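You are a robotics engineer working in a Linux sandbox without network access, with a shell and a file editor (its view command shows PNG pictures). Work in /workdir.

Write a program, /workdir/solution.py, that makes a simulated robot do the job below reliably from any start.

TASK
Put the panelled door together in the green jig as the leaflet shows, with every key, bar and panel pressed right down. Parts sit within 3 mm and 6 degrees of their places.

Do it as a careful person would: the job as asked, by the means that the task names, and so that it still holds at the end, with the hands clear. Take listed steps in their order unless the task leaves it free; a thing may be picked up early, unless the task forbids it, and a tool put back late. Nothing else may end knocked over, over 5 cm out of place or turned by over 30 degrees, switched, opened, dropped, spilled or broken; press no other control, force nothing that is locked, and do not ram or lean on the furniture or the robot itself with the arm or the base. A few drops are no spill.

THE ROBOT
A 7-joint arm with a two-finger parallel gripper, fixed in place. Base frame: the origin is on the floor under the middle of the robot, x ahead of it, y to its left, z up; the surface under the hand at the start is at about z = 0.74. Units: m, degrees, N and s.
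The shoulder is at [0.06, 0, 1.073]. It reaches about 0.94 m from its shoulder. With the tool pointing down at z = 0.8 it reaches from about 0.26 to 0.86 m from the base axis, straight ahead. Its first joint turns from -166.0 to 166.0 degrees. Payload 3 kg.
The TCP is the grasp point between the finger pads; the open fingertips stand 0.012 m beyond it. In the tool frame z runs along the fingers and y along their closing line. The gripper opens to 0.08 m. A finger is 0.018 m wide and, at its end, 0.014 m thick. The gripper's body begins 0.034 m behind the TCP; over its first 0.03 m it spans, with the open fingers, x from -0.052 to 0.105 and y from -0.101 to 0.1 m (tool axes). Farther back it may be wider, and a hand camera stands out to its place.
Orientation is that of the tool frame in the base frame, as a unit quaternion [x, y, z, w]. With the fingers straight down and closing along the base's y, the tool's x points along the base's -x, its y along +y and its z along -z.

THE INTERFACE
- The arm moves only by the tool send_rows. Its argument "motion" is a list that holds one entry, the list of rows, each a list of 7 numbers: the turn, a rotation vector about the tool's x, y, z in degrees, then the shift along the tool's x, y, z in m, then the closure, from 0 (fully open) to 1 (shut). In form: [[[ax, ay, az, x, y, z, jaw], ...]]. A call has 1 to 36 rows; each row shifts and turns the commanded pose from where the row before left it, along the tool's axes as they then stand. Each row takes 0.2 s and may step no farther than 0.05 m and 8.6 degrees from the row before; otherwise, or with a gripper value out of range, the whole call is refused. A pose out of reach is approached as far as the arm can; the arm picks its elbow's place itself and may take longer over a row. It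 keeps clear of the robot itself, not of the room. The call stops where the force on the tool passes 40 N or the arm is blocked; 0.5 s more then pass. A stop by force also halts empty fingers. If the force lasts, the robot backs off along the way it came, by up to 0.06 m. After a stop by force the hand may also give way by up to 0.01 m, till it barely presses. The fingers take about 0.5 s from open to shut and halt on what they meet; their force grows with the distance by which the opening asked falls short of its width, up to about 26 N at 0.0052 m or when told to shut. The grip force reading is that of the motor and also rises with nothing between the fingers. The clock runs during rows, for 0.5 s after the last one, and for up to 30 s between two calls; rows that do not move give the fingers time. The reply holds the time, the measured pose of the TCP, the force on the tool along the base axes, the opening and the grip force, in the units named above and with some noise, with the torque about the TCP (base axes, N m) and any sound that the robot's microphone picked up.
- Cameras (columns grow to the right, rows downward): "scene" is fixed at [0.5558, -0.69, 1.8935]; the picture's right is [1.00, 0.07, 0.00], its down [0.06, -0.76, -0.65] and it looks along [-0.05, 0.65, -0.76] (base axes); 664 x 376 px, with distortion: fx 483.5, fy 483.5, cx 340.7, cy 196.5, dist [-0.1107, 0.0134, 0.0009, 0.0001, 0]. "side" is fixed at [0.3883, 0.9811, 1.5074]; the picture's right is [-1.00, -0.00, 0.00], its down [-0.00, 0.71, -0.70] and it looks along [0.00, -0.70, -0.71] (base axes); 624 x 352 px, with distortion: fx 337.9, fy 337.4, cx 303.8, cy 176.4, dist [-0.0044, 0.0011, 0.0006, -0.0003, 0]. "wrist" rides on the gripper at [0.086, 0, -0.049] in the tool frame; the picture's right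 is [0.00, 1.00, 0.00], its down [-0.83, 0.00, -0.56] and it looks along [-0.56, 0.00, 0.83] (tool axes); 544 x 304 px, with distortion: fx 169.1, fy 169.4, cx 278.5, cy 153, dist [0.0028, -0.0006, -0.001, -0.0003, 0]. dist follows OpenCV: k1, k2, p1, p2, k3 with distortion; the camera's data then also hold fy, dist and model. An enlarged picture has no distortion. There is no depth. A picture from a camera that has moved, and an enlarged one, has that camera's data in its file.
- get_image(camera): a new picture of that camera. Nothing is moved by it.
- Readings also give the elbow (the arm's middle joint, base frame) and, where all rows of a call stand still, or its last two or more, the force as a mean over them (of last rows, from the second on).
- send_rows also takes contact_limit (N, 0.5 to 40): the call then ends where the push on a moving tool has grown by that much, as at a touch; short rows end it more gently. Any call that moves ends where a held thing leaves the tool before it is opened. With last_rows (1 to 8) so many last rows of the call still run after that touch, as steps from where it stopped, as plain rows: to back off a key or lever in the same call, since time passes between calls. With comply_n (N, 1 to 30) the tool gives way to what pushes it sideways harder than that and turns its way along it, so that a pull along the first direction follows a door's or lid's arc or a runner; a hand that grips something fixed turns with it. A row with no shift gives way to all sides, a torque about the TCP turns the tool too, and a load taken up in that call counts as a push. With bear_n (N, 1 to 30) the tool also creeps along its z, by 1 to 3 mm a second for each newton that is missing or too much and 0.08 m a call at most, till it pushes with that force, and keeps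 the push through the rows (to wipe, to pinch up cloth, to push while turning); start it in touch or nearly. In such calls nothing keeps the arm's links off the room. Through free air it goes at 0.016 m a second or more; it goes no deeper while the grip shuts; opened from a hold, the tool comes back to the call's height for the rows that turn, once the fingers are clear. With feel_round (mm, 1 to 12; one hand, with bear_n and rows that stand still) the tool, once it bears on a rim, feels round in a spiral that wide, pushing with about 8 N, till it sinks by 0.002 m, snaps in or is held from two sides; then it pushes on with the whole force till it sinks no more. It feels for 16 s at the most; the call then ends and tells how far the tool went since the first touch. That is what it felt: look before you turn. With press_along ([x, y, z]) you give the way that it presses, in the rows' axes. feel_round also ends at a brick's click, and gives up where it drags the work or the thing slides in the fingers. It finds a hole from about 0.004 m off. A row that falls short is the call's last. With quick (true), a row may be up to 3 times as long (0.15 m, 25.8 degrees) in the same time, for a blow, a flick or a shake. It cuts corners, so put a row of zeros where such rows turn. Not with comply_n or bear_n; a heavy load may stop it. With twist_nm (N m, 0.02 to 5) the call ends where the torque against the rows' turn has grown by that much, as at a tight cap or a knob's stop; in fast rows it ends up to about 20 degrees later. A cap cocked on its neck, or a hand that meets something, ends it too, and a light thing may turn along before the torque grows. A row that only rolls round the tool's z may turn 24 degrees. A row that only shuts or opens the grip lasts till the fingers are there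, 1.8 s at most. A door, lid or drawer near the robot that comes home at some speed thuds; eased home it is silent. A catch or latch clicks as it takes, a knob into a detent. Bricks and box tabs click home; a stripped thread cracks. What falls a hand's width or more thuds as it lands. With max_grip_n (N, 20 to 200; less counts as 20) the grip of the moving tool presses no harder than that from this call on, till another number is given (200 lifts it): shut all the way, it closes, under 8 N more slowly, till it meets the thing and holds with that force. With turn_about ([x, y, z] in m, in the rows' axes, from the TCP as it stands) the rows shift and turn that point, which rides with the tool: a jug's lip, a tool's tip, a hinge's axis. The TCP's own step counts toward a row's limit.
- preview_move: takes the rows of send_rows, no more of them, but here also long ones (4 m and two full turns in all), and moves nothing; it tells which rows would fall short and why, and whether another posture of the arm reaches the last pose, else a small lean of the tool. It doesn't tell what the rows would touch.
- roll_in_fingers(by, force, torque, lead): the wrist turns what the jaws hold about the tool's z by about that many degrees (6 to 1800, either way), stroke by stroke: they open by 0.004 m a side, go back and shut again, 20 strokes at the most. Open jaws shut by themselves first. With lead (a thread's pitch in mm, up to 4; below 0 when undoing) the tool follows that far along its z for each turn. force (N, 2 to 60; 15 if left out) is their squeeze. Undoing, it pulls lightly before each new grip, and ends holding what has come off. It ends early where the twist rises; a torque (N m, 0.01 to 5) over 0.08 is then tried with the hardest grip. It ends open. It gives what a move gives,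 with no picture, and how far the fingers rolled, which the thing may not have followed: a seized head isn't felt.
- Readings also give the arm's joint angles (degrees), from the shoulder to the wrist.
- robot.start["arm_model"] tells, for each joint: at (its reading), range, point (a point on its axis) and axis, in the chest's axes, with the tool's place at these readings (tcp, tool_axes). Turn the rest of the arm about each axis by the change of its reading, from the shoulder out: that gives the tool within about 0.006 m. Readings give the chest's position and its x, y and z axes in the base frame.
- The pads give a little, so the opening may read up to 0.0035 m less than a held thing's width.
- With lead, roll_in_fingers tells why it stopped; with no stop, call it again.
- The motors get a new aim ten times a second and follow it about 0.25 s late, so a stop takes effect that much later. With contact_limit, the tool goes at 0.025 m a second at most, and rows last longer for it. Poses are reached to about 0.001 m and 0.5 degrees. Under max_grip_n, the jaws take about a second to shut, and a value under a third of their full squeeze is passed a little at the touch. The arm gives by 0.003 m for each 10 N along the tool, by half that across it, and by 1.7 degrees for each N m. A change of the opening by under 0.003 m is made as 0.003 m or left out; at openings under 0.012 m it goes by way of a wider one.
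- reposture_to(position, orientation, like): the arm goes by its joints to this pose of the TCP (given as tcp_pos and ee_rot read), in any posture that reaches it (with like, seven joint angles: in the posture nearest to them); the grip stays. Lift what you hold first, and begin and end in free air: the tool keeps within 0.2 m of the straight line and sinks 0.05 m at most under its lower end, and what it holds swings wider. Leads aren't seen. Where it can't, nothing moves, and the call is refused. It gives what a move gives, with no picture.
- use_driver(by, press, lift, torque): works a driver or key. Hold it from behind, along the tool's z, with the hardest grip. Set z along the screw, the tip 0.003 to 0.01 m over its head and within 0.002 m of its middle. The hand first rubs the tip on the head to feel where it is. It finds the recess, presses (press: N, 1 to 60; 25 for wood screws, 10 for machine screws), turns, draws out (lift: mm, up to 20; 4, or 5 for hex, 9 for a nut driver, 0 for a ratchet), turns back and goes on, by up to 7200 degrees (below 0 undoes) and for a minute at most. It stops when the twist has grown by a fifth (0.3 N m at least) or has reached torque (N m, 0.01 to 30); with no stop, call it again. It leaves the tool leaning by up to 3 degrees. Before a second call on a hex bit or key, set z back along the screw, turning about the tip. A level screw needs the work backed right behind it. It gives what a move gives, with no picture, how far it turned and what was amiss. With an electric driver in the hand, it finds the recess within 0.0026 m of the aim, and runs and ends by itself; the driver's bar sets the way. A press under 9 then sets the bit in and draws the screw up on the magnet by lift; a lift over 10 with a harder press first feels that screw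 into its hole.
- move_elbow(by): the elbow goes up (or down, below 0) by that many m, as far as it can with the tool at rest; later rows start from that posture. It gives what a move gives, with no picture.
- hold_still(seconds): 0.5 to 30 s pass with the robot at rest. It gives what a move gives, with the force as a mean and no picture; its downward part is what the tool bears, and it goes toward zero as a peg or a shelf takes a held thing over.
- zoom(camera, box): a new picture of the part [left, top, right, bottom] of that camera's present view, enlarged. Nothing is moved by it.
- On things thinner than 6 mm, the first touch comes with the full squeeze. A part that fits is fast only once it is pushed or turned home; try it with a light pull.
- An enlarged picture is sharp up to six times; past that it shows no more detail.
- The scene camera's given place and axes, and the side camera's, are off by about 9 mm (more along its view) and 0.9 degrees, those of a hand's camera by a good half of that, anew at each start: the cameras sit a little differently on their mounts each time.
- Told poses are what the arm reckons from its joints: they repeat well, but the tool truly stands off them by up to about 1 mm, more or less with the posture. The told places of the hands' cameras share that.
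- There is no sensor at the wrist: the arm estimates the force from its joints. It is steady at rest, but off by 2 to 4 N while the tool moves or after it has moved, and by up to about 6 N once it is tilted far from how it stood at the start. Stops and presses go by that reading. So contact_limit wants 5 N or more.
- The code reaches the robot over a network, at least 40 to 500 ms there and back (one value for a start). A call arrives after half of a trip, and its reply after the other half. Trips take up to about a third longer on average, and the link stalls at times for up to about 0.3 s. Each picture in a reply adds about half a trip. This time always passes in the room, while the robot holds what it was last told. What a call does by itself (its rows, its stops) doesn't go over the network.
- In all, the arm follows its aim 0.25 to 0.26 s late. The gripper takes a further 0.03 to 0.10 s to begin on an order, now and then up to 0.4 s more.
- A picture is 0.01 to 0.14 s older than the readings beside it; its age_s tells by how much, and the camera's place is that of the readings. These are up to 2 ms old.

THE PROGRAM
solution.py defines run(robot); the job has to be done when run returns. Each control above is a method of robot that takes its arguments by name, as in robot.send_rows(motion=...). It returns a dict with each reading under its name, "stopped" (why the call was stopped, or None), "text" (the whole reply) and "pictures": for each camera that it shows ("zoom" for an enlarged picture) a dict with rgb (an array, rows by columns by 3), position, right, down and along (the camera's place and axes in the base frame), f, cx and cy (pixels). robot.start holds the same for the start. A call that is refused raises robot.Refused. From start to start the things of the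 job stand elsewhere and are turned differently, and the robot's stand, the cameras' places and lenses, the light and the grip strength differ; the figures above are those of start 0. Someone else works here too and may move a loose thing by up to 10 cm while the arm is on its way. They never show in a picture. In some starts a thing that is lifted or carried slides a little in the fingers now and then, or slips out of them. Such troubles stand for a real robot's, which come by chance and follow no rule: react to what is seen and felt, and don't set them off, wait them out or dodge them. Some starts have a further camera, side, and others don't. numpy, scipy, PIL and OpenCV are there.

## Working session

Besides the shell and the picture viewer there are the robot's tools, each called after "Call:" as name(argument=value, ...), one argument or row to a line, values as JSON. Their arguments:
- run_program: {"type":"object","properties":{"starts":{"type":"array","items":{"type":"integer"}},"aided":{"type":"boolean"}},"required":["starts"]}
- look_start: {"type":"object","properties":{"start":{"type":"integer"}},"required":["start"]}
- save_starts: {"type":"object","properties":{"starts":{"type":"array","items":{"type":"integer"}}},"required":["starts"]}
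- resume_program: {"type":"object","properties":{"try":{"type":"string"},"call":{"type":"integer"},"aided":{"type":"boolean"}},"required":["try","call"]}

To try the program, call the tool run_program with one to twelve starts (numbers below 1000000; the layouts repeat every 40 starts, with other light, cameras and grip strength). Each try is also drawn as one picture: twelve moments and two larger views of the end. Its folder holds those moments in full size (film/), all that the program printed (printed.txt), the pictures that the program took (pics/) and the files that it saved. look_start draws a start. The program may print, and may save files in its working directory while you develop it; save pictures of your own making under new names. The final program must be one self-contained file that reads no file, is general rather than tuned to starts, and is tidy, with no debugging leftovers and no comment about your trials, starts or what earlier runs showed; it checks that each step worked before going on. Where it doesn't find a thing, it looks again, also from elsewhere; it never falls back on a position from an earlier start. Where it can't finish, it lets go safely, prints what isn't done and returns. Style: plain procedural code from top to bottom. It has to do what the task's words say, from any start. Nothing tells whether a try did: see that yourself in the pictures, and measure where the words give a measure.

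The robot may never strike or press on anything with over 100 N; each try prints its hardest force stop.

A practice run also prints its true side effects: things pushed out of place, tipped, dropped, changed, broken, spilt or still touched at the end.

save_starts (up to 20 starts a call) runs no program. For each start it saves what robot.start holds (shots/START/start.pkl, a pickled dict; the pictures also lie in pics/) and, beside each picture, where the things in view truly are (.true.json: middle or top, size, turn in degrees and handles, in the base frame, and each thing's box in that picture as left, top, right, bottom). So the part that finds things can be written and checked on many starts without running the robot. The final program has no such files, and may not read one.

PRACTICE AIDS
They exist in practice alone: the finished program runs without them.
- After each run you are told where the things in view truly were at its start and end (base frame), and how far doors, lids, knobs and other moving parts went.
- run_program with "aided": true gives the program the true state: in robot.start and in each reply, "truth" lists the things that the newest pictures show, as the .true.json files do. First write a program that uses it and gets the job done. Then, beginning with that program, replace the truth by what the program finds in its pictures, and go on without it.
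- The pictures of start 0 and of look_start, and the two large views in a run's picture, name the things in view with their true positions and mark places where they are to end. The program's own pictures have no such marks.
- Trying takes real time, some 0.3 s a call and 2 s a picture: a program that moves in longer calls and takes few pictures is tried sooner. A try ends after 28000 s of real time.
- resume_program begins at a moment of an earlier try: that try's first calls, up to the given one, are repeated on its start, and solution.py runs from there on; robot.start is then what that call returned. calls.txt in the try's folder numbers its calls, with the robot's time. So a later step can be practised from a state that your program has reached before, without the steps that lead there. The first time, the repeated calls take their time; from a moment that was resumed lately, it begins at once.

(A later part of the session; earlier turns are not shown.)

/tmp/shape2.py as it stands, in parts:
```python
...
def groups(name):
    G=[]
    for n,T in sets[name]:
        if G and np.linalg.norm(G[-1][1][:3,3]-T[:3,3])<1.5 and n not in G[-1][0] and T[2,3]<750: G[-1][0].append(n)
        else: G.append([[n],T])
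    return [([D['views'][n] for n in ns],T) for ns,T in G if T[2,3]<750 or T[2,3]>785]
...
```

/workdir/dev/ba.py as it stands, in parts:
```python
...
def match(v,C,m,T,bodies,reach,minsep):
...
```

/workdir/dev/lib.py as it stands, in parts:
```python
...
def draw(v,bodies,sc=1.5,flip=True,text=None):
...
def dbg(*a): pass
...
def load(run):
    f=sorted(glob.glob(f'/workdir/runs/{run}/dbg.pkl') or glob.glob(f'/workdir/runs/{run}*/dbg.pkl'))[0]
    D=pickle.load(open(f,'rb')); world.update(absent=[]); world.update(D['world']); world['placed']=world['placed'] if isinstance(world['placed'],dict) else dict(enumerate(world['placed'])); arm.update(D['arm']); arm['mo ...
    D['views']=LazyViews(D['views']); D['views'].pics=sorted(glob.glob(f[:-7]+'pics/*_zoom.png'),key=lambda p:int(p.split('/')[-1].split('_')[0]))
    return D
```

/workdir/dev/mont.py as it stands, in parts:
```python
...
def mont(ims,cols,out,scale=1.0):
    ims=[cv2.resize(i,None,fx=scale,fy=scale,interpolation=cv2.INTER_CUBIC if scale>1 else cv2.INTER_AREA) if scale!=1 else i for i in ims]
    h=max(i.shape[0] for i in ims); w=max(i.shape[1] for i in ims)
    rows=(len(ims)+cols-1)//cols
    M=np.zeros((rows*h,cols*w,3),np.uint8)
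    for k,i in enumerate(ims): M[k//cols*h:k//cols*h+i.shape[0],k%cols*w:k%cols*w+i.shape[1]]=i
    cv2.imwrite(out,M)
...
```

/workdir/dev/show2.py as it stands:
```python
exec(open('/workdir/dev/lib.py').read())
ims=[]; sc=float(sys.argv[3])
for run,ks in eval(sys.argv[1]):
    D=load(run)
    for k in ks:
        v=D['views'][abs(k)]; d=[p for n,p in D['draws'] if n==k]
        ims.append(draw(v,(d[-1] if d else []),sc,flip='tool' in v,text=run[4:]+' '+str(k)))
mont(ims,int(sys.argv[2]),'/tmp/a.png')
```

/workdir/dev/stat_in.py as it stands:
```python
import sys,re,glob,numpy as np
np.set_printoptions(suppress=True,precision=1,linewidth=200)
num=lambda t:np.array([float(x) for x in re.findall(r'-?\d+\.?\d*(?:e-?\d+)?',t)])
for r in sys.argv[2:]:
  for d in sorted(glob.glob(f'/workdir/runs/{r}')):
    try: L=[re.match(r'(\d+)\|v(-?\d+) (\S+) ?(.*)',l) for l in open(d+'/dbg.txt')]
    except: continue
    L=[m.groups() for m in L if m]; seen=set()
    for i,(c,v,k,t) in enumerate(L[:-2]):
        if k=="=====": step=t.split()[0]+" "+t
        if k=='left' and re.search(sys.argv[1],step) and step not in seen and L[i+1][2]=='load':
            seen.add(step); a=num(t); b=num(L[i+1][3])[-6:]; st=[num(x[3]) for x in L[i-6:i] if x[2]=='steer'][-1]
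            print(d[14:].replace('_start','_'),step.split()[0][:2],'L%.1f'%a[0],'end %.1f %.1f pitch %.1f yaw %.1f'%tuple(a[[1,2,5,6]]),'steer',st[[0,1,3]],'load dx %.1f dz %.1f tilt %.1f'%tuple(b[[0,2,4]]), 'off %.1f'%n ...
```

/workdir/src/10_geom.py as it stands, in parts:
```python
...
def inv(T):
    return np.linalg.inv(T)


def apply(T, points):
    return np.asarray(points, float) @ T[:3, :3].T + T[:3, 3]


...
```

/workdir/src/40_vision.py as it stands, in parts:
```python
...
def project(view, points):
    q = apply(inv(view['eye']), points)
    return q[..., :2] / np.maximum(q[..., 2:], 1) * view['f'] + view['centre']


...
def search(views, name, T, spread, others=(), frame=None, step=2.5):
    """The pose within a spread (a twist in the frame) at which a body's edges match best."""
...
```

```bash
cd /workdir && export OMP_NUM_THREADS=1; show(){ awk -F'|' -v a=$2 -v b=$3 '$1>=a && $1<=b' runs/$1/dbg.txt | grep -v "rated\|-- call\|TEXT\|steer" | sed 's/  */ /g' | cut -c1-140; }; show 018_start11 495 545; echo; show 018_start23 555 632
```

```text
497|v107 feel 32.76 short 14.06 [-2.9 -1.1 3.2] stopped in row 19: the force on the tool
498|v107 press [0.06] 0.34
500|v108 jig 0.91 [ 0.03 -0.09 -0.02]
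500|v108 parts [0.91 0.7 0.86 0.87 0.54 0.36 0.38 0.32 0.8 0.77 0.71 0.63]
500|v108 ===== 12 oak panel
504|v110 examine oak panel [807.28 44.8 748.6 ] 0.29 0.81 moved 0.15
504|v110 plan fit [ 0. 0. 23. 0. 180. 0.] (34, 10)
507|v111 last look [807.33 44.81 748.59] 0.16 0.93
510|v111 feel 13.27 short -0.29 [-1.1 -0.6 -0.9] None
511|v111 grip 33.00 [-0.12 0.13 0.19 0.06 0.15 0.06] [-1.1 -0.6 -0.9]
511|v111 roomiest [-0.37 0.05 0.01]
514|v112 load [0.85 0.85 0.84] [-0.18 -0.07 -0.02 -0.01 0.01 -0.01]
516|v113 load [0.95 0.95 0.95] [ 0.04 -0. -0. 0. -0.02 -0. ]
516|v113 door [ 0.03 0.06 -0.05 -0.01 -0. 0.02]
519|v113 feel 12.26 short -0.53 [-1.1 -0.8 -1.9] None
519|v113 left 3.21 [-0.18 -0.35 -3.21 -0.04 -0.01 0.06]
520|v114 load [0.95 0.95 0.96] [ 0.07 -0. -0.04 0.01 0.01 -0.01]
520|v114 off [0.3 0.06 3.48]
526|v114 feel 32.65 short 12.65 [-0.8 -0.7 -1.5] stopped in row 18: the force on the tool
527|v114 press [-1.25] 0.30
531|v116 examine oak panel [476.02 204.11 756.15] 5.33 0.74 moved 0.94
534|v116 feel 32.85 short 12.75 [-2.7 -1.7 1.5] stopped in row 19: the force on the tool
535|v116 press [-1.35] 0.30
535|v116 plan None None None
539|v118 examine oak panel [475.96 204.01 756.66] 5.02 0.75 moved 0.52
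542|v118 feel 32.75 short 12.55 [-2.7 -0.6 0.5] stopped in row 19: the force on the tool
543|v118 press [-1.45] 0.30
543|v118 plan None None None

555|v122 load [0.84 0.84 0.85] [ 0.04 0.04 -0.07 0.01 -0.04 -0.02]
555|v122 off [0.19 0.3 3.58]
566|v124 examine oak panel [597.1 254.75 758.38] 0.18 0.75 moved 2.19
569|v124 feel 33.26 short 14.76 [ 2.2 -1.6 4.4] stopped in row 19: the force on the tool
570|v124 press [0.76] 0.60
572|v125 jig 0.92 [0.19 0.15 0.03]
572|v125 parts [0.86 0.95 0.87 0.84 0.61 0.64 0.54 0.62 0.8 0.55 0.3 0.43]
572|v125 ===== 12 oak panel
576|v127 examine oak panel [892.18 61.01 747.42] 0.25 0.89 moved 0.99
576|v127 plan shift [ 0.05 -0. 25.1 0. 165.2 -0. ] (34, 8)
579|v128 last look [892. 60.99 747.59] 0.22 0.90
582|v128 feel 13.13 short -0.09 [ 1.3 -0.2 0.5] None
583|v128 grip 33.30 [ 0.44 -0.04 -0.02 0.2 -0.1 0.12] [ 1.2 -0.2 0.2]
587|v129 load [0.88 0.88 0.88] [-0.28 -0. -0.16 -0.03 0.01 -0.1 ]
588|v129 feel 39.33 short -0.38 [ 2. -0.7 0.5] None
589|v129 feel 6.50 short 1.32 [ 2.9 -0.5 5.5] None
596|v131 examine oak panel [414.33 428.16 747.91] 0.43 0.84 moved 0.22
596|v131 plan fit [ 0. 0. 23. 0. 180. 0.] (34, 10)
599|v132 last look [414.25 428.25 748.06] 0.11 0.91
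602|v132 feel 13.38 short -0.36 [ 1.5 -0.9 0.6] None
603|v132 grip 33.30 [-0.03 -0.06 0.16 0.22 0.08 -0.06] [ 1.6 -0.7 0.8]
603|v132 roomiest [-0.23 0.02 -0.04]
606|v133 load [0.95 0.95 0.95] [ 0.01 -0.01 0.2 -0.04 0.02 -0.1 ]
608|v134 load [0.94 0.93 0.93] [ 0.07 -0.01 -0.04 0.04 -0.06 -0.02]
608|v134 door [-0.34 -0.26 0.14 -0. -0.02 -0.02]
614|v134 feel 11.75 short -1.43 [2.7 0.3 0.9] None
614|v134 left 1.82 [ 0.7 0.12 -1.82 0.02 -0.02 -0.22]
615|v135 load [0.94 0.94 0.94] [ 0.09 0. -0.04 -0.01 0.15 0.02]
615|v135 off [0.53 0.7 2.21]
621|v135 feel 33.65 short 13.15 [-0.8 -2. 2.7] stopped in row 19: the force on the tool
622|v135 press [-1.25] 0.61
626|v137 examine oak panel [544.86 203.57 755.84] 4.83 0.77 moved 1.74
629|v137 feel 32.95 short 12.75 [-0.2 -1. 4. ] stopped in row 19: the force on the tool
630|v137 press [-0.95] 0.61
630|v137 plan None None None
```

```bash
cd /workdir && export OMP_NUM_THREADS=1; python dev/show2.py "[('018_start11',[-114,-115,-116]),('018_start23',[-135,-136,-137])]" 3 1.1
```

```text
(no output)
```

View /tmp/a.png

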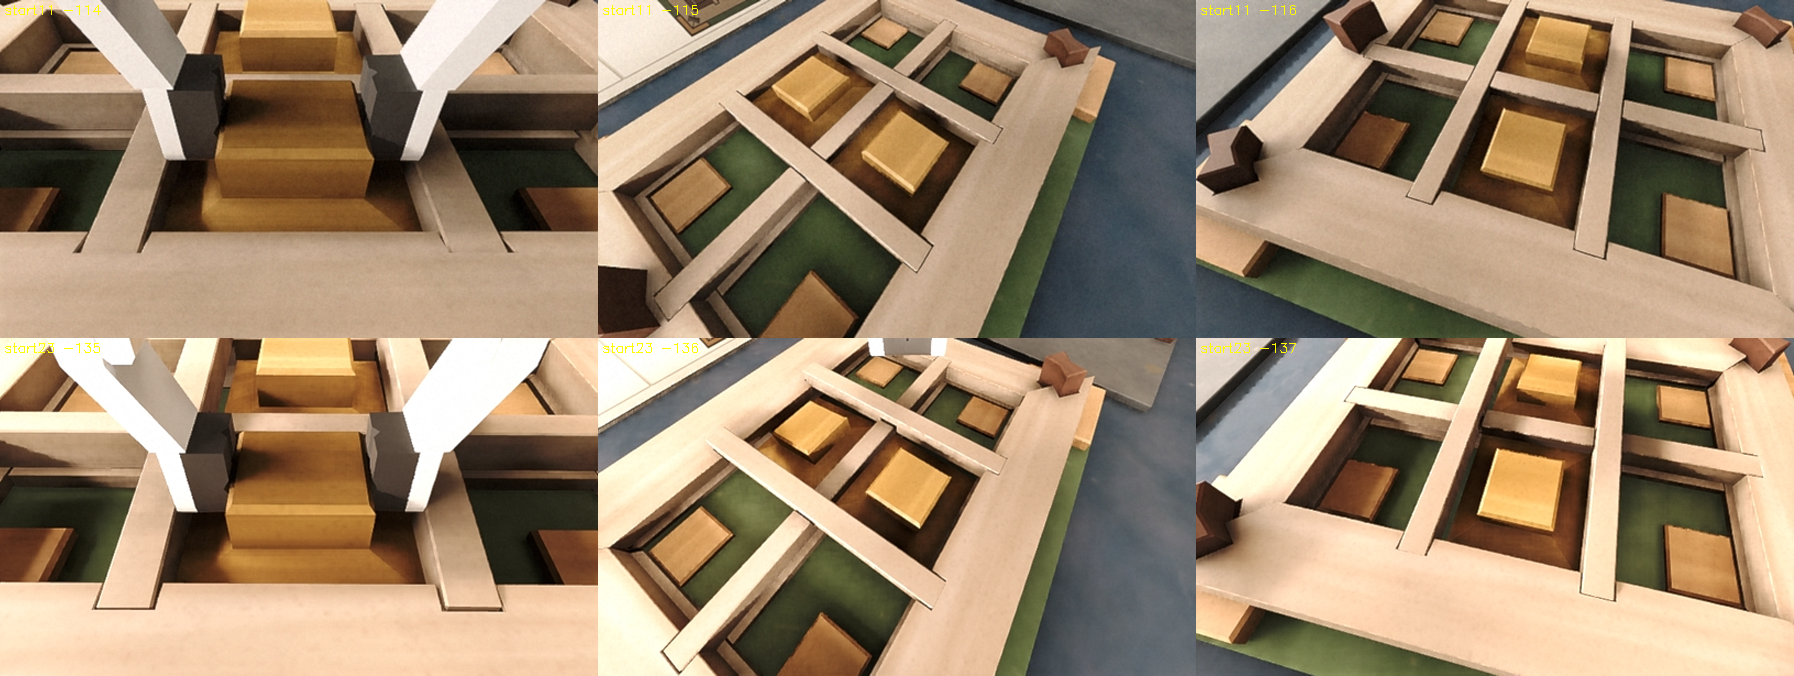

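```bash
cd /workdir && export OMP_NUM_THREADS=1; grep press runs/018_start35/dbg.txt | tail -24 | sed 's/  */ /g' | tr '\n' ';'; echo; grep " parts" runs/018_start35/dbg.txt | tail -7;  grep " parts" runs/018_start32/dbg.txt | tail -10 | cut -c1-120; ls runs/018_start35/film | tr '\n' ' '; python - <<'E'
exec(open('/workdir/dev/lib.py').read())
ims=[]
for run,n in (('018_start35',6),('018_start32',10)):
    D=load(run); ks=[int(l.split('|v')[1].split()[0]) for l in open(f'runs/{run}/dbg.txt') if ' parts ' in l][-n:][:6]
    ims+=[draw(D['views'][k],[],1.0,text=run+' '+str(k)) for k in ks]
mont(ims,3,'/tmp/a.png')
E
```

```text
769|v157 press [-0.09] 0.20;773|v157 press [0.02] 0.20;777|v157 press [-0.18] 0.20;781|v157 press [0.13] 0.20;785|v157 press [-0.] 0.20;789|v157 press [0.11] 0.20;845|v169 press [0.34] 0.20;851|v170 press [0.2] 0.20;855|v170 press [0.32] 0.20;859|v170 press [0.1] 0.20;863|v170 press [0.23] 0.20;867|v170 press [0.19] 0.20;871|v170 press [0.02] 0.20;875|v170 press [0.] 0.20;879|v170 press [0.04] 0.20;891|v170 press [-0.09 0.2 0.22] 0.20;903|v170 press [0.32 0.42 0.01] 0.20;915|v170 press [ 0.01 -0.19 0. ] 0.20;919|v170 press [0.11] 0.20;923|v170 press [0.12] 0.19;927|v170 press [-0.08] 0.19;931|v170 press [0.03] 0.16;935|v170 press [-0.] 0.14;939|v170 press [0.11] 0.13;
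495|v112 parts [0.74 0.83 0.72 0.74 0.61 0.64 0.59 0.28 0.74 0.27 0.67 0.52]
545|v123 parts [0.77 0.85 0.74 0.75 0.65 0.59 0.47 0.26 0.72 0.39 0.8  0.49 0.49]
577|v130 parts [0.79 0.85 0.72 0.78 0.6  0.46 0.4  0.29 0.83 0.57 0.64 0.4  0.37 0.46]
609|v137 parts [0.81 0.85 0.75 0.8  0.63 0.52 0.57 0.13 0.84 0.52 0.69 0.43 0.42 0.46 0.37]
642|v146 parts [0.86 0.87 0.78 0.74 0.66 0.52 0.57 0.14 0.85 0.49 0.69 0.44 0.46 0.43 0.4  0.56]
693|v157 parts [0.88 0.82 0.91 0.75 0.65 0.51 0.56 0.14 0.86 0.49 0.77 0.49 0.51 0.41 0.39 0.52 0.52]
847|v170 parts [0.89 0.89 0.87 0.79 0.63 0.51 0.55 0.84 0.54 0.71 0.44 0.38 0.48 0.35 0.56 0.49 0.49]
422|v97 parts [0.48 0.76 0.78 0.59 0.31 0.43 0.36 0.31 0.66 0.68]
456|v105 parts [0.4  0.76 0.76 0.7  0.17 0.4  0.41 0.26 0.59 0.67]
483|v109 parts [0.82 0.78 0.76 0.79 0.31 0.59 0.64 0.51 0.62 0.67 0.45]
510|v116 parts [0.73 0.85 0.79 0.79 0.34 0.57 0.59 0.48 0.62 0.66 0.41]
527|v120 parts [0.84 0.79 0.78 0.79 0.33 0.57 0.6  0.49 0.74 0.78 0.29 0.48]
556|v127 parts [0.83 0.89 0.78 0.78 0.29 0.45 0.51 0.46 0.74 0.86 0.38 0.47 0.61]
588|v134 parts [0.9  0.87 0.79 0.83 0.31 0.47 0.48 0.48 0.83 0.79 0.25 0.46 0.55 0.38]
620|v141 parts [0.89 0.91 0.78 0.78 0.32 0.5  0.5  0.46 0.83 0.78 0.33 0.48 0.56 0.46 0.41]
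735|v170 parts [0.79 0.91 0.81 0.79 0.4  0.6  0.57 0.46 0.86 0.76 0.43 0.43 0.64 0.52 0.49]
799|v186 parts [0.79 0.93 0.8  0.8  0.43 0.59 0.66 0.38 0.86 0.77 0.37 0.37 0.55 0.53 0.5 ]
00_0s.png 01_53s.png 02_100s.png 03_161s.png 04_261s.png 05_410s.png 06_661s.png 07_817s.png 08_1010s.png 09_1245s.png 10_1533s.png 11_1827s.png 
```

View /tmp/a.png

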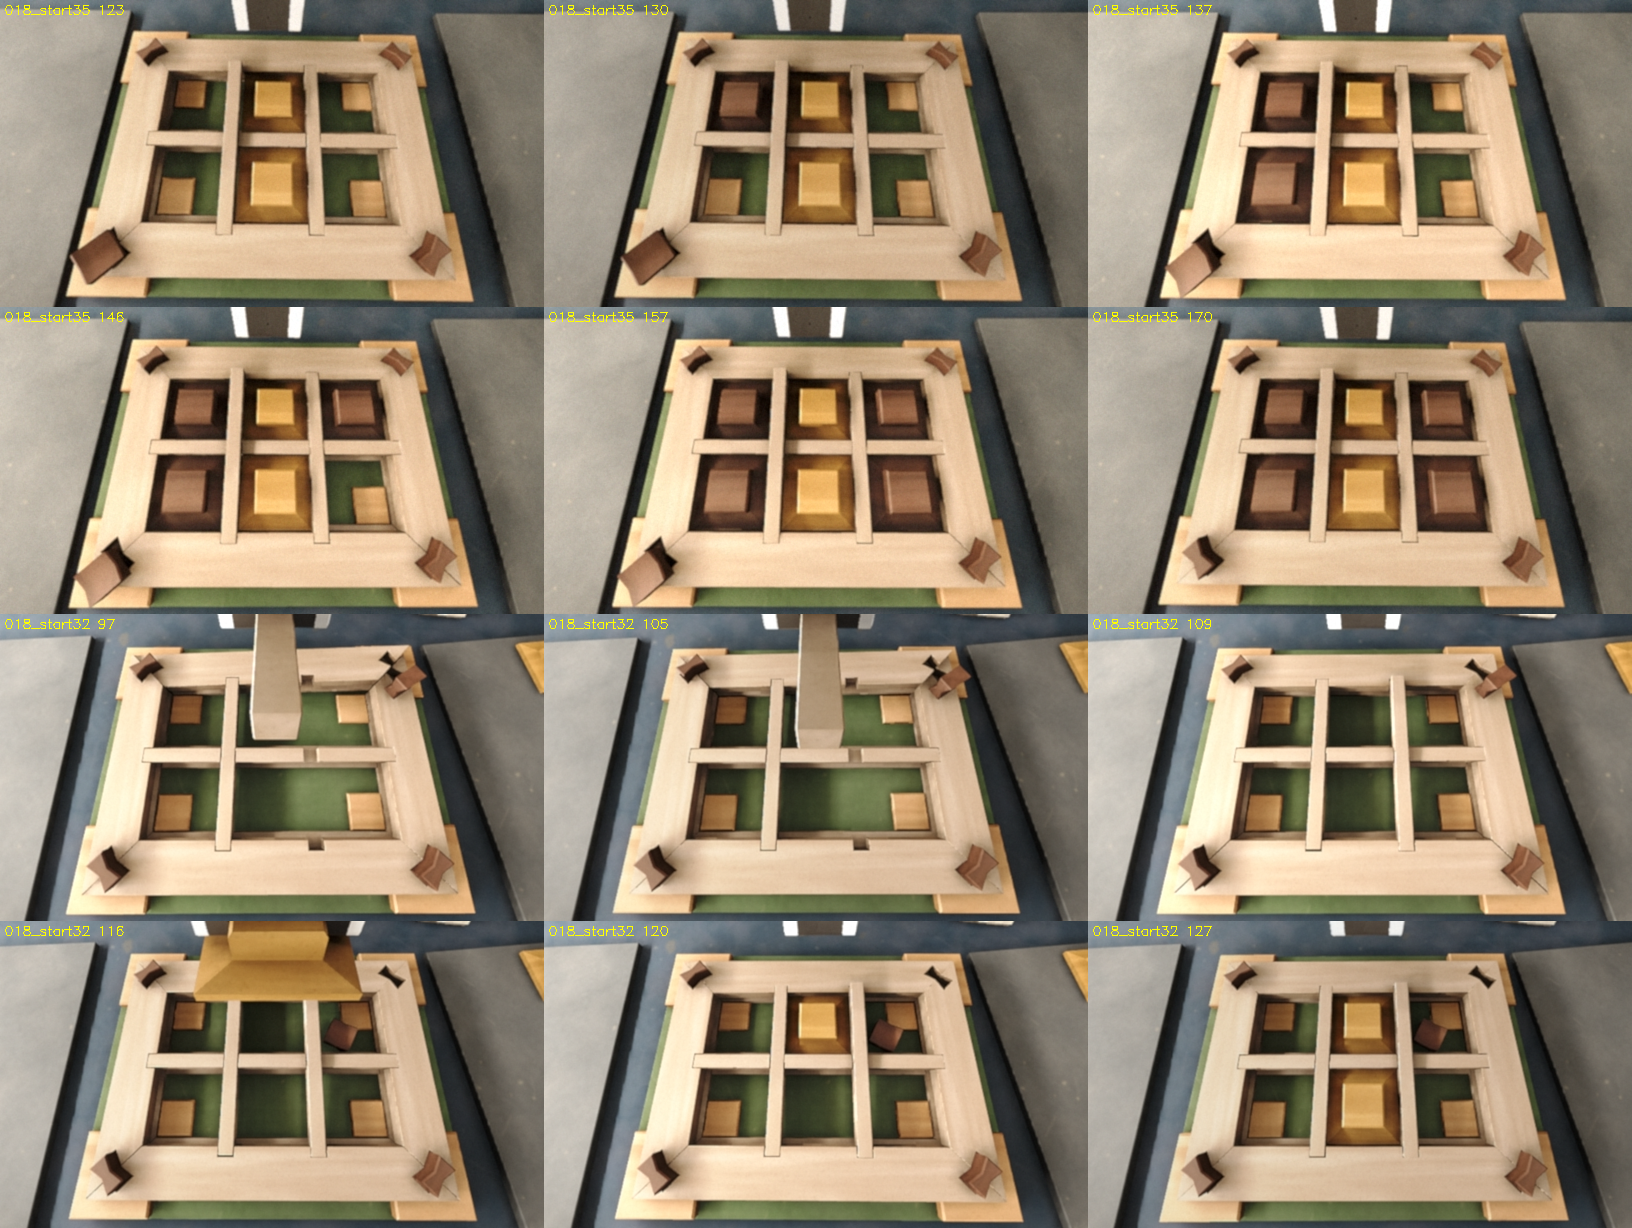

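```bash
cd /workdir && python dev/stat_in.py 'stile|rail|key' '018_*' | sed 's/  */ /g' | awk '{l=substr($3,2)+0; if (l>1.5) print}'; show(){ awk -F'|' -v a=$2 -v b=$3 '$1>=a && $1<=b' runs/$1/dbg.txt | grep  "left\|load\|off\|door\|jig" | sed 's/  */ /g' | cut -c1-140; }; show 018_start8 60 130;  show 018_start1 25 70
```

```text
018_1 0 L3.3 end -0.3 -0.3 pitch 0.2 yaw -0.1 steer [-0. -0.2 0.1] load dx 0.1 dz -0.2 tilt 0.9 off 6.4
018_1 4 L2.4 end -0.1 0.6 pitch 0.2 yaw 0.0 steer [-0.7 0.5 -0.2] load dx -0.0 dz -0.0 tilt -0.0 off 2.8
018_18 4 L11.4 end -0.4 -0.4 pitch 0.1 yaw -0.1 steer [-0.2 0.4 0.1] load dx 0.1 dz -0.9 tilt 1.7 off 12.4
018_3 0 L7.1 end -0.4 -0.5 pitch -0.1 yaw 0.1 steer [ 0.1 0.8 -0.1] load dx 0.0 dz -0.0 tilt -0.0 off 7.6
018_3 2 L2.7 end -0.0 -0.1 pitch -0.6 yaw 0.1 steer [ 0.2 -0.2 0.1] load dx 0.3 dz 0.1 tilt -0.7 off 5.6
018_3 4 L12.6 end -0.4 0.2 pitch -0.1 yaw 0.0 steer [ 0.2 -0.1 -0. ] load dx -0.0 dz 0.0 tilt 0.1 off 12.6
018_32 5 L2.0 end 0.0 -0.3 pitch -0.1 yaw 0.2 steer [-0.1 0.1 -0.2] load dx -0.0 dz 2.2 tilt 0.2 off 0.5
018_35 4 L10.5 end -0.8 0.0 pitch -0.2 yaw -0.5 steer [ 0.6 -0.4 0.5] load dx -0.1 dz -0.1 tilt 0.5 off 12.1
018_35 5 L10.8 end -0.3 -0.2 pitch -0.1 yaw 0.1 steer [ 0.2 -0. -0.2] load dx -0.1 dz -0.1 tilt 0.2 off 11.6
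018_7 4 L11.1 end -0.0 0.6 pitch 0.1 yaw -0.0 steer [ 0.1 -0. 0. ] load dx 0.0 dz -0.1 tilt -0.0 off 11.4
018_8 1 L3.7 end 0.7 -0.3 pitch -0.3 yaw -0.1 steer [-0.2 -0.2 -0. ] load dx 0.1 dz 0.2 tilt -1.1 off 6.9
018_8 4 L12.0 end -0.4 0.5 pitch 0.1 yaw -0.1 steer [0.2 0.1 0.1] load dx -0.0 dz -0.0 tilt 0.1 off 12.2
018_8 5 L11.2 end -0.2 0.3 pitch -0.0 yaw 0.1 steer [ 0.3 0.3 -0.2] load dx -0.0 dz -0.1 tilt -0.1 off 11.2
61|v18 load [0.51 0.47 0.68] [ 1. 0.23 -0.75 -0.08 -0.2 0.15]
63|v19 load [0.66 0.66 0.66] [-0.05 -0.07 0.06 0.01 -0.13 -0.01]
63|v19 door [ 0.16 0.34 -0.05 0. 0. -0.01]
66|v19 left 3.66 [ 0.68 -0.32 -3.65 -0.46 -0.31 -0.06]
67|v20 load [0.66 0.67 0.67] [ 0.06 0.02 0.16 0.01 -1.06 -0.07]
67|v20 off [0.87 1.04 6.87]
71|v21 jig 0.87 [ 0.03 0.33 -0.01]
73|v22 load [0.66 0.65 0.65] [ 0.02 -0.01 -0.01 0.01 -0.39 0.03]
75|v23 load [0.66 0.64 0.64] [-0. -0.02 -0.02 0.01 -0.06 0.03]
75|v23 door [ 0.19 0.06 0.1 0.01 0. -0.02]
79|v23 left 3.40 [ 0.8 0.13 -3.37 -0.11 -0.36 -0.02]
80|v24 load [0.67 0.74 0.75] [ 0.08 -0.02 0.14 0.01 -0.98 0. ]
80|v24 off [0.37 0.78 6.4 ]
84|v25 jig 0.89 [-0.09 -0.32 -0.02]
86|v26 load [0.7 0.71 0.72] [ 0.05 0.01 -0.03 -0.01 -0.23 0.01]
88|v27 load [0.71 0.73 0.73] [ 0.02 -0.01 -0.02 0. -0.08 0.04]
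88|v27 door [ 0.18 0.38 0.07 0.01 0. -0.02]
94|v27 left 3.73 [ 0.29 -0.27 -3.72 0.06 -0.51 -0.06]
95|v28 load [0.83 0.91 0.92] [ 0.07 0.04 0.09 -0.01 -0.94 0.01]
95|v28 off [0.48 0.34 6.98]
99|v29 jig 0.88 [0.05 0.17 0.01]
121|v35 load [0.45 0.64 0.68] [-0.13 0.15 -0.99 0.04 -0.18 0.1 ]
123|v36 load [0.63 0.62 0.68] [-0.15 -0.07 0.08 0.05 -0.11 0.02]
123|v36 door [ 0.12 0.27 0.16 0.01 0. -0.02]
129|v36 left 3.41 [ 1.41 0.19 -3.4 -0.46 -0.24 -0.07]
130|v37 load [0.65 0.67 0.67] [-0.05 0.05 0.16 0.03 -1.05 0.08]
130|v37 off [0.29 1.33 6.07]
29|v11 load [0.87 0.91 0.91] [-0.08 -0.1 -0.3 -0.05 0.02 0.11]
31|v12 load [0.94 0.94 0.94] [-0.02 -0.04 -0.12 -0.04 -0.08 -0. ]
31|v12 door [ 0.33 -0.31 0.02 -0. 0. -0. ]
34|v12 left 3.34 [-0.27 -0.27 -3.34 0.19 0.18 -0.15]
35|v13 load [0.85 0.87 0.86] [ 0.05 -0.01 -0.16 -0.02 0.9 0.13]
35|v13 off [0.65 0.34 6.41]
39|v14 jig 0.89 [0.27 0.05 0.01]
41|v15 load [0.9 0.91 0.91] [ 0.03 0.03 0.02 -0.01 0.2 -0. ]
43|v16 load [0.94 0.94 0.94] [ 0.03 -0.02 0. -0.02 -0.01 0. ]
43|v16 door [ 0.33 -0.35 0.07 0. -0. -0.01]
46|v16 left 3.22 [ 0.01 -0.29 -3.22 0.31 0.14 -0.02]
47|v17 load [0.87 0.89 0.89] [ 0.02 0. -0.1 -0.03 1. 0.02]
47|v17 off [0.68 0.67 6.54]
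51|v18 jig 0.90 [-0.32 0.08 -0.01]
53|v19 load [0.87 0.87 0.87] [ 0.01 0.01 0.01 0.01 0.14 -0.03]
55|v20 load [0.94 0.94 0.94] [ 0. -0.02 0.01 0.01 -0.01 -0. ]
55|v20 door [ 0.14 -0.18 0.1 0. -0. -0.01]
61|v20 left -0.13 [-0.5 -0.38 0.15 -0.02 0.15 0.28]
62|v21 load [0.9 0.9 0.9] [-0.01 -0.01 -0.04 -0.01 -0.2 -0.08]
62|v21 off [0.77 0.74 0.19]
```

```bash
cd /workdir && export OMP_NUM_THREADS=1; show(){ awk -F'|' -v a=$2 -v b=$3 '$1>=a && $1<=b' runs/$1/dbg.txt | grep  "left\|load\|off\|door\|plan\|grip\|feel" | sed 's/  */ /g' | cut -c1-120; }; show 018_start32 312 390; python dev/show2.py "[('018_start32',[-76,-77,-87,-88])]" 2 1.3
```

```text
316|v73 plan fit [-19. 0. 14.5 0. 180. 0. ] (12, 10)
322|v74 feel 15 short -0.40 [ 1.5 -1. 1.1] None
323|v74 grip 11.20 [-0.33 -0.22 -0. 0.11 0.12 0.05] [ 0.9 -0.2 1.8]
326|v75 load [0.75 0.74 0.87] [-1.75 -0.04 1.48 0.05 -0.92 0.33]
328|v76 load [0.87 0.58 0.56] [ 0.01 -0.07 0.04 -0. 0.11 0.06]
328|v76 door [-0.27 -0.26 0.05 -0. -0. -0.01]
331|v76 feel 17.50 short 12.00 [ 1.1 -1.4 1.5] stopped in row 10: the force on the tool
331|v76 left 10.50 [ 0.67 -0.22 -10.49 -0.15 -0.01 0.27]
332|v77 load [0.89 0.71 0.63] [ 0.08 0.34 -0.01 -0.02 -0.25 -0.26]
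332|v77 off [ 0.45 0.4 11.3 ]
338|v79 load [0.89 0.89 0.88] [ 0. -0.28 0.02 0.03 -0.07 0.37]
340|v80 load [0.78 0.63 0.63] [-0.05 0.06 -0.01 -0. 0.04 -0.08]
340|v80 door [-0.08 -0.18 0.08 -0. -0. -0.01]
346|v80 feel 16.67 short 4.94 [-2. 0.4 14. ] None
346|v80 left 3.27 [-1.13 -0.45 -3.29 -0.14 -0.87 -0.13]
347|v81 load [0.3 0.45 0.66] [ 1.6 0.44 -3.57 0.01 2.33 -0.1 ]
347|v81 off [0.58 0.56 6.6 ]
353|v81 feel 40.09 short 14.29 [1.4 1.1 2.9] stopped in row 23: the force on the tool
357|v81 feel 40.30 short 14.60 [1.2 0. 3. ] stopped in row 21: the force on the tool
361|v81 feel 40.09 short 14.19 [-0.2 0.7 2.8] stopped in row 23: the force on the tool
368|v84 plan fit [-19. 0. 14.5 0. 180. 0. ] (12, 10)
374|v85 feel 15 short -0.89 [1.4 0.8 1.6] None
375|v85 grip 11.20 [ 0.46 -0.34 0.69 -0.12 0.11 0.08] [1.4 0.8 1.4]
378|v86 load [0.72 0.81 0.92] [-1.35 -0.09 2. 0.07 -0.69 0.44]
380|v87 load [0.87 0.72 0.86] [-0.03 -0.06 0.03 0. -0.02 0.07]
380|v87 door [-0.11 -0.64 0.1 0. -0.01 -0.01]
386|v87 feel 16.47 short 11.84 [-0.1 0.9 1. ] stopped in row 9: the force on the tool 
386|v87 left 10.37 [ 0.15 -0.4 -10.37 0.22 0. 0.01]
387|v88 load [0.75 0.6 0.6 ] [ 0.1 0.05 0.08 -0.01 -0.1 -0.07]
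387|v88 off [ 0.26 0.71 10.84]
```

View /tmp/a.png

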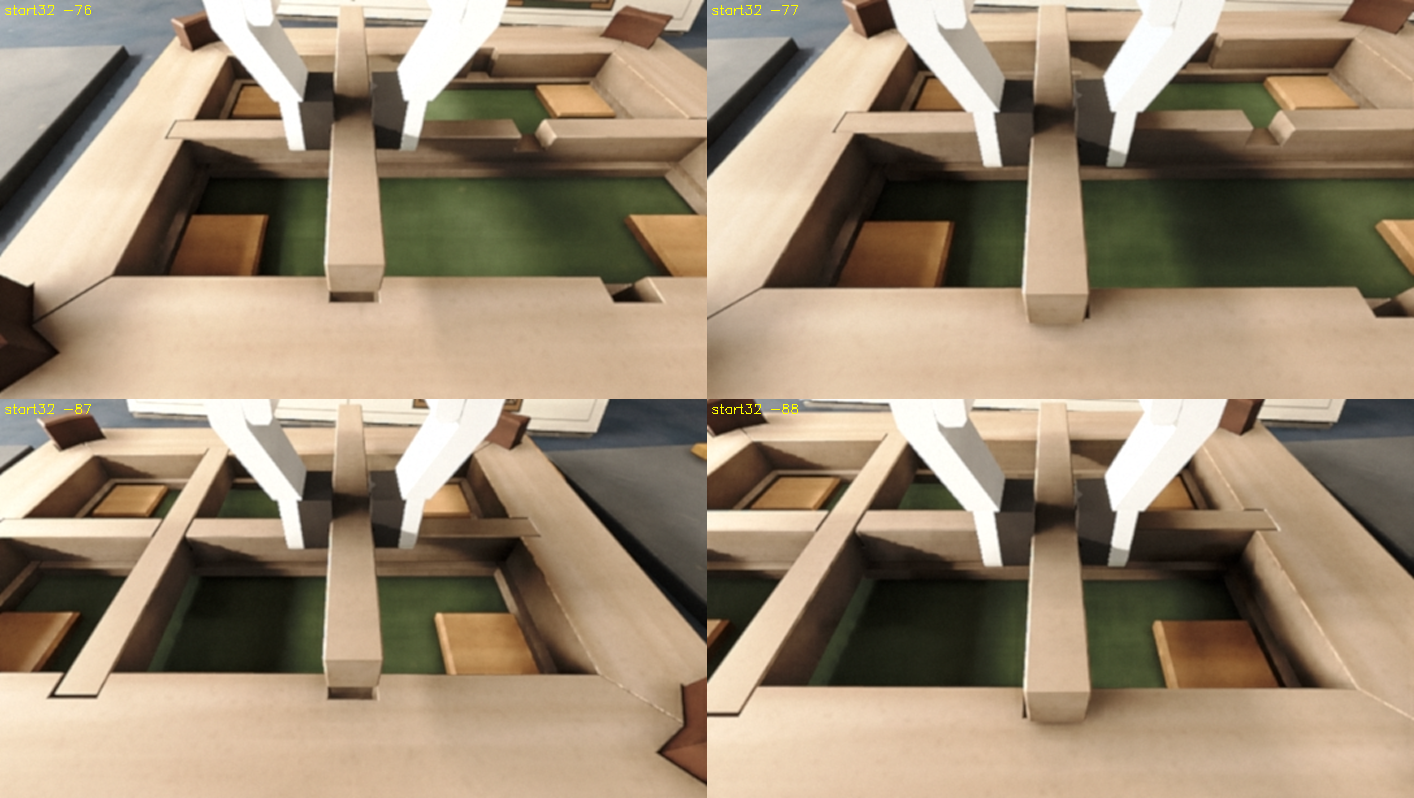

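```bash
cd /workdir && cat > dev/stat_load.py <<'E'
import sys,re,glob,numpy as np
np.set_printoptions(suppress=True,precision=2,linewidth=200)
num=lambda t:np.array([float(x) for x in re.findall(r'-?\d+\.?\d*(?:e-?\d+)?',t)])
R={}
for r in sys.argv[2:]:
  for d in sorted(glob.glob(f'/workdir/runs/{r}')):
    L=[re.match(r'(\d+)\|v(-?\d+) (\S+) ?(.*)',l) for l in open(d+'/dbg.txt')]
    L=[m.groups() for m in L if m]; seen=set(); g=False
    for i,(c,v,k,t) in enumerate(L):
        if k=='=====': step=t
        if k=='grip': g=True
        if k=='load' and g and step not in seen:
            seen.add(step); g=False; R.setdefault(step.split()[1],[]).append(num(t))
            if re.search(sys.argv[1],step): print(d[14:].replace('_start','_'),step.split()[0],'v'+v,num(t))
for k,a in R.items():
    a=np.array(a); print(k,len(a),'median',np.median(a,0),'mad',np.median(np.abs(a-np.median(a,0)),0)[3:]*1.5)
E
python dev/stat_load.py cross '018_*' | sed 's/  */ /g'
```

```text
018_1 9 v83 [ 0.65 0.87 0.87 0.03 -0.21 -1.8 0.02 0.75 0.28]
018_11 9 v87 [ 0.73 0.68 0.92 -1.14 0.07 -0.62 0.04 -0.81 0.21]
018_11 10 v98 [ 0.93 0.95 0.95 -0.01 0.16 0.07 -0.01 -0.35 0. ]
018_15 9 v75 [ 0.63 0.71 0.88 -1.43 -0.12 1.32 0.04 -0.87 0.49]
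018_18 9 v82 [ 0.89 0.88 0.89 -0.12 -0.22 -0.04 0.05 0.13 -0.4 ]
018_18 10 v89 [ 0.72 0.91 0.93 -0.08 -0.04 -0.83 0.03 0.21 0.36]
018_23 9 v103 [ 0.83 0.83 0.84 -0.15 -0.04 -0.05 0.03 0.06 0.45]
018_23 10 v110 [ 0.51 0.75 0.86 0.17 -0.09 -1.22 0.06 0.01 0.45]
018_3 9 v83 [ 0.66 0.66 0.9 0.12 0.09 -0.31 0.1 -0.03 0.4 ]
018_3 10 v90 [ 0.42 0.35 0.51 -0.15 -0.11 -0. 0. 0.18 0.11]
018_32 9 v75 [ 0.75 0.74 0.87 -1.75 -0.04 1.48 0.05 -0.92 0.33]
018_32 10 v86 [ 0.72 0.81 0.92 -1.35 -0.09 2. 0.07 -0.69 0.44]
018_35 9 v83 [ 0.83 0.84 0.84 -0.01 -0.01 -0.02 0.02 0.19 -0.12]
018_35 10 v90 [ 0.6 0.84 0.84 0.19 -0.08 0.29 0.02 0.45 0.12]
018_36 9 v77 [0.62 0.75 0.75 0.01 0.15 0.51 0.01 0.05 0.08]
018_36 10 v84 [ 0.61 0.79 0.79 0.02 0.17 0.44 -0.02 0.24 -0.07]
018_7 9 v107 [ 0.89 0.91 0.91 -0.05 -0.2 -0.13 0.04 -0.14 0.04]
stile 24 median [ 0.8 0.83 0.88 0.03 -0.04 -0.12 0. 0. 0.01] mad [0.11 0.17 0.22 0.03 0.11 0.1 ]
rail 24 median [ 0.83 0.84 0.85 0.06 0.07 -0.02 -0.03 0.01 0.04] mad [0.19 0.11 0.26 0.05 0.15 0.13]
key 48 median [ 0.65 0.65 0.66 -0.05 -0.04 -0.08 -0.02 0.05 0.04] mad [0.15 0.11 0.26 0.07 0.17 0.13]
middle 12 median [ 0.77 0.81 0.87 0.07 -0.01 -0.38 -0.04 0.24 0.03] mad [0.08 0.16 0.56 0.11 0.08 0.14]
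cross 17 median [ 0.72 0.81 0.87 -0.05 -0.04 -0.02 0.03 0.05 0.21] mad [0.15 0.12 0.69 0.03 0.29 0.29]
oak 12 median [ 0.88 0.89 0.9 -0.11 -0.06 -0.03 -0.01 0.01 -0.04] mad [0.24 0.11 0.21 0.04 0.14 0.07]
walnut 15 median [ 0.87 0.88 0.88 -0.07 -0.06 0.09 0.01 0.08 -0.06] mad [0.3 0.2 0.26 0.09 0.06 0.09]
```

```bash
cd /workdir && export OMP_NUM_THREADS=1; python - <<'E'
exec(open('/workdir/dev/lib.py').read())
ims=[]
for run,k in (('018_start32',75),('018_start32',86),('018_start15',75),('018_start1',83)):
    D=load(run); v=D['views'][k]; d=[p for n,p in D['draws'] if n==k][-1]
    im=draw(v,d,3,text=run); h,w=im.shape[:2]; ims.append(np.ascontiguousarray(im[:, w//2-220:w//2+220]))
mont(ims,4,'/tmp/a.png')
E
```

```text
(no output)
```

View /tmp/a.png

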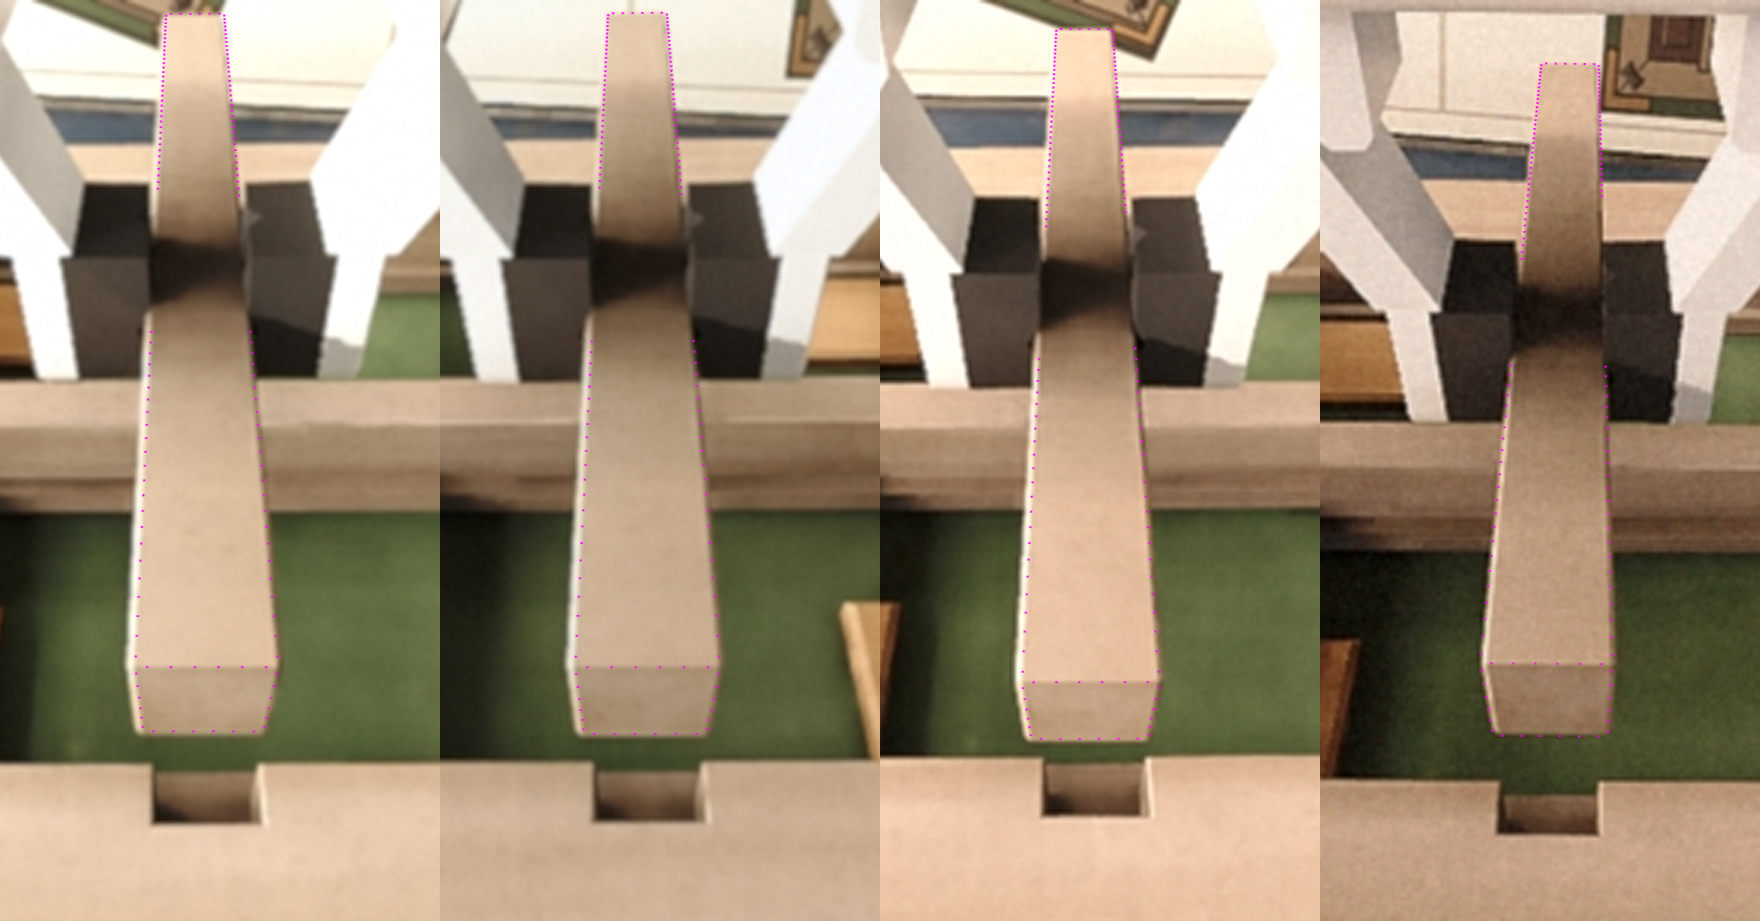

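```bash
cd /workdir && export OMP_NUM_THREADS=1; python - <<'E'
exec(open('/workdir/dev/lib.py').read())
ims=[]
def crop(v,name,T,pt,half,sc):
    u=project(v,apply(T,pt)); c=np.array(u)
    M=np.array([[-sc,0,half*sc+c[0]*sc],[0,-sc,half*sc+c[1]*sc]],float)
    im=cv2.warpAffine(v['image'].clip(0,255).astype(np.uint8)[...,::-1],M,(2*half*sc,2*half*sc),flags=cv2.INTER_CUBIC)
    return im
for run,k in (('018_start32',86),('018_start11',98),('018_start18',82),('018_start7',107)):
    D=load(run); v=D['views'][k]; n,T=[p for n,p in D['draws'] if n==k][-1][0]
    s=np.sign(apply(inv(T),v['eye'][:3,3])[0]); ims.append(crop(v,n,T,(75*s,0,10),36,6))
for run,k in (('018_start6',78),('018_start8',110)):
    D=load(run); v=D['views'][k]; n,T=[p for n,p in D['draws'] if n==k][-1][0]
    s=np.sign(apply(inv(T),v['eye'][:3,3])[0]); ims.append(crop(v,n,T,(37*s,0,15),36,6))
for run,k in (('018_start32',72),('018_start32',73)):
    D=load(run); v=D['views'][k]; n,T=[p for n,p in D['draws'] if n==k][-1][0]
    s=np.sign(apply(inv(T),v['eye'][:3,3])[0]); ims.append(crop(v,n,T,(65*s,0,8),36,6))
mont(ims,4,'/tmp/a.png')
E
```

```text
(no output)
```

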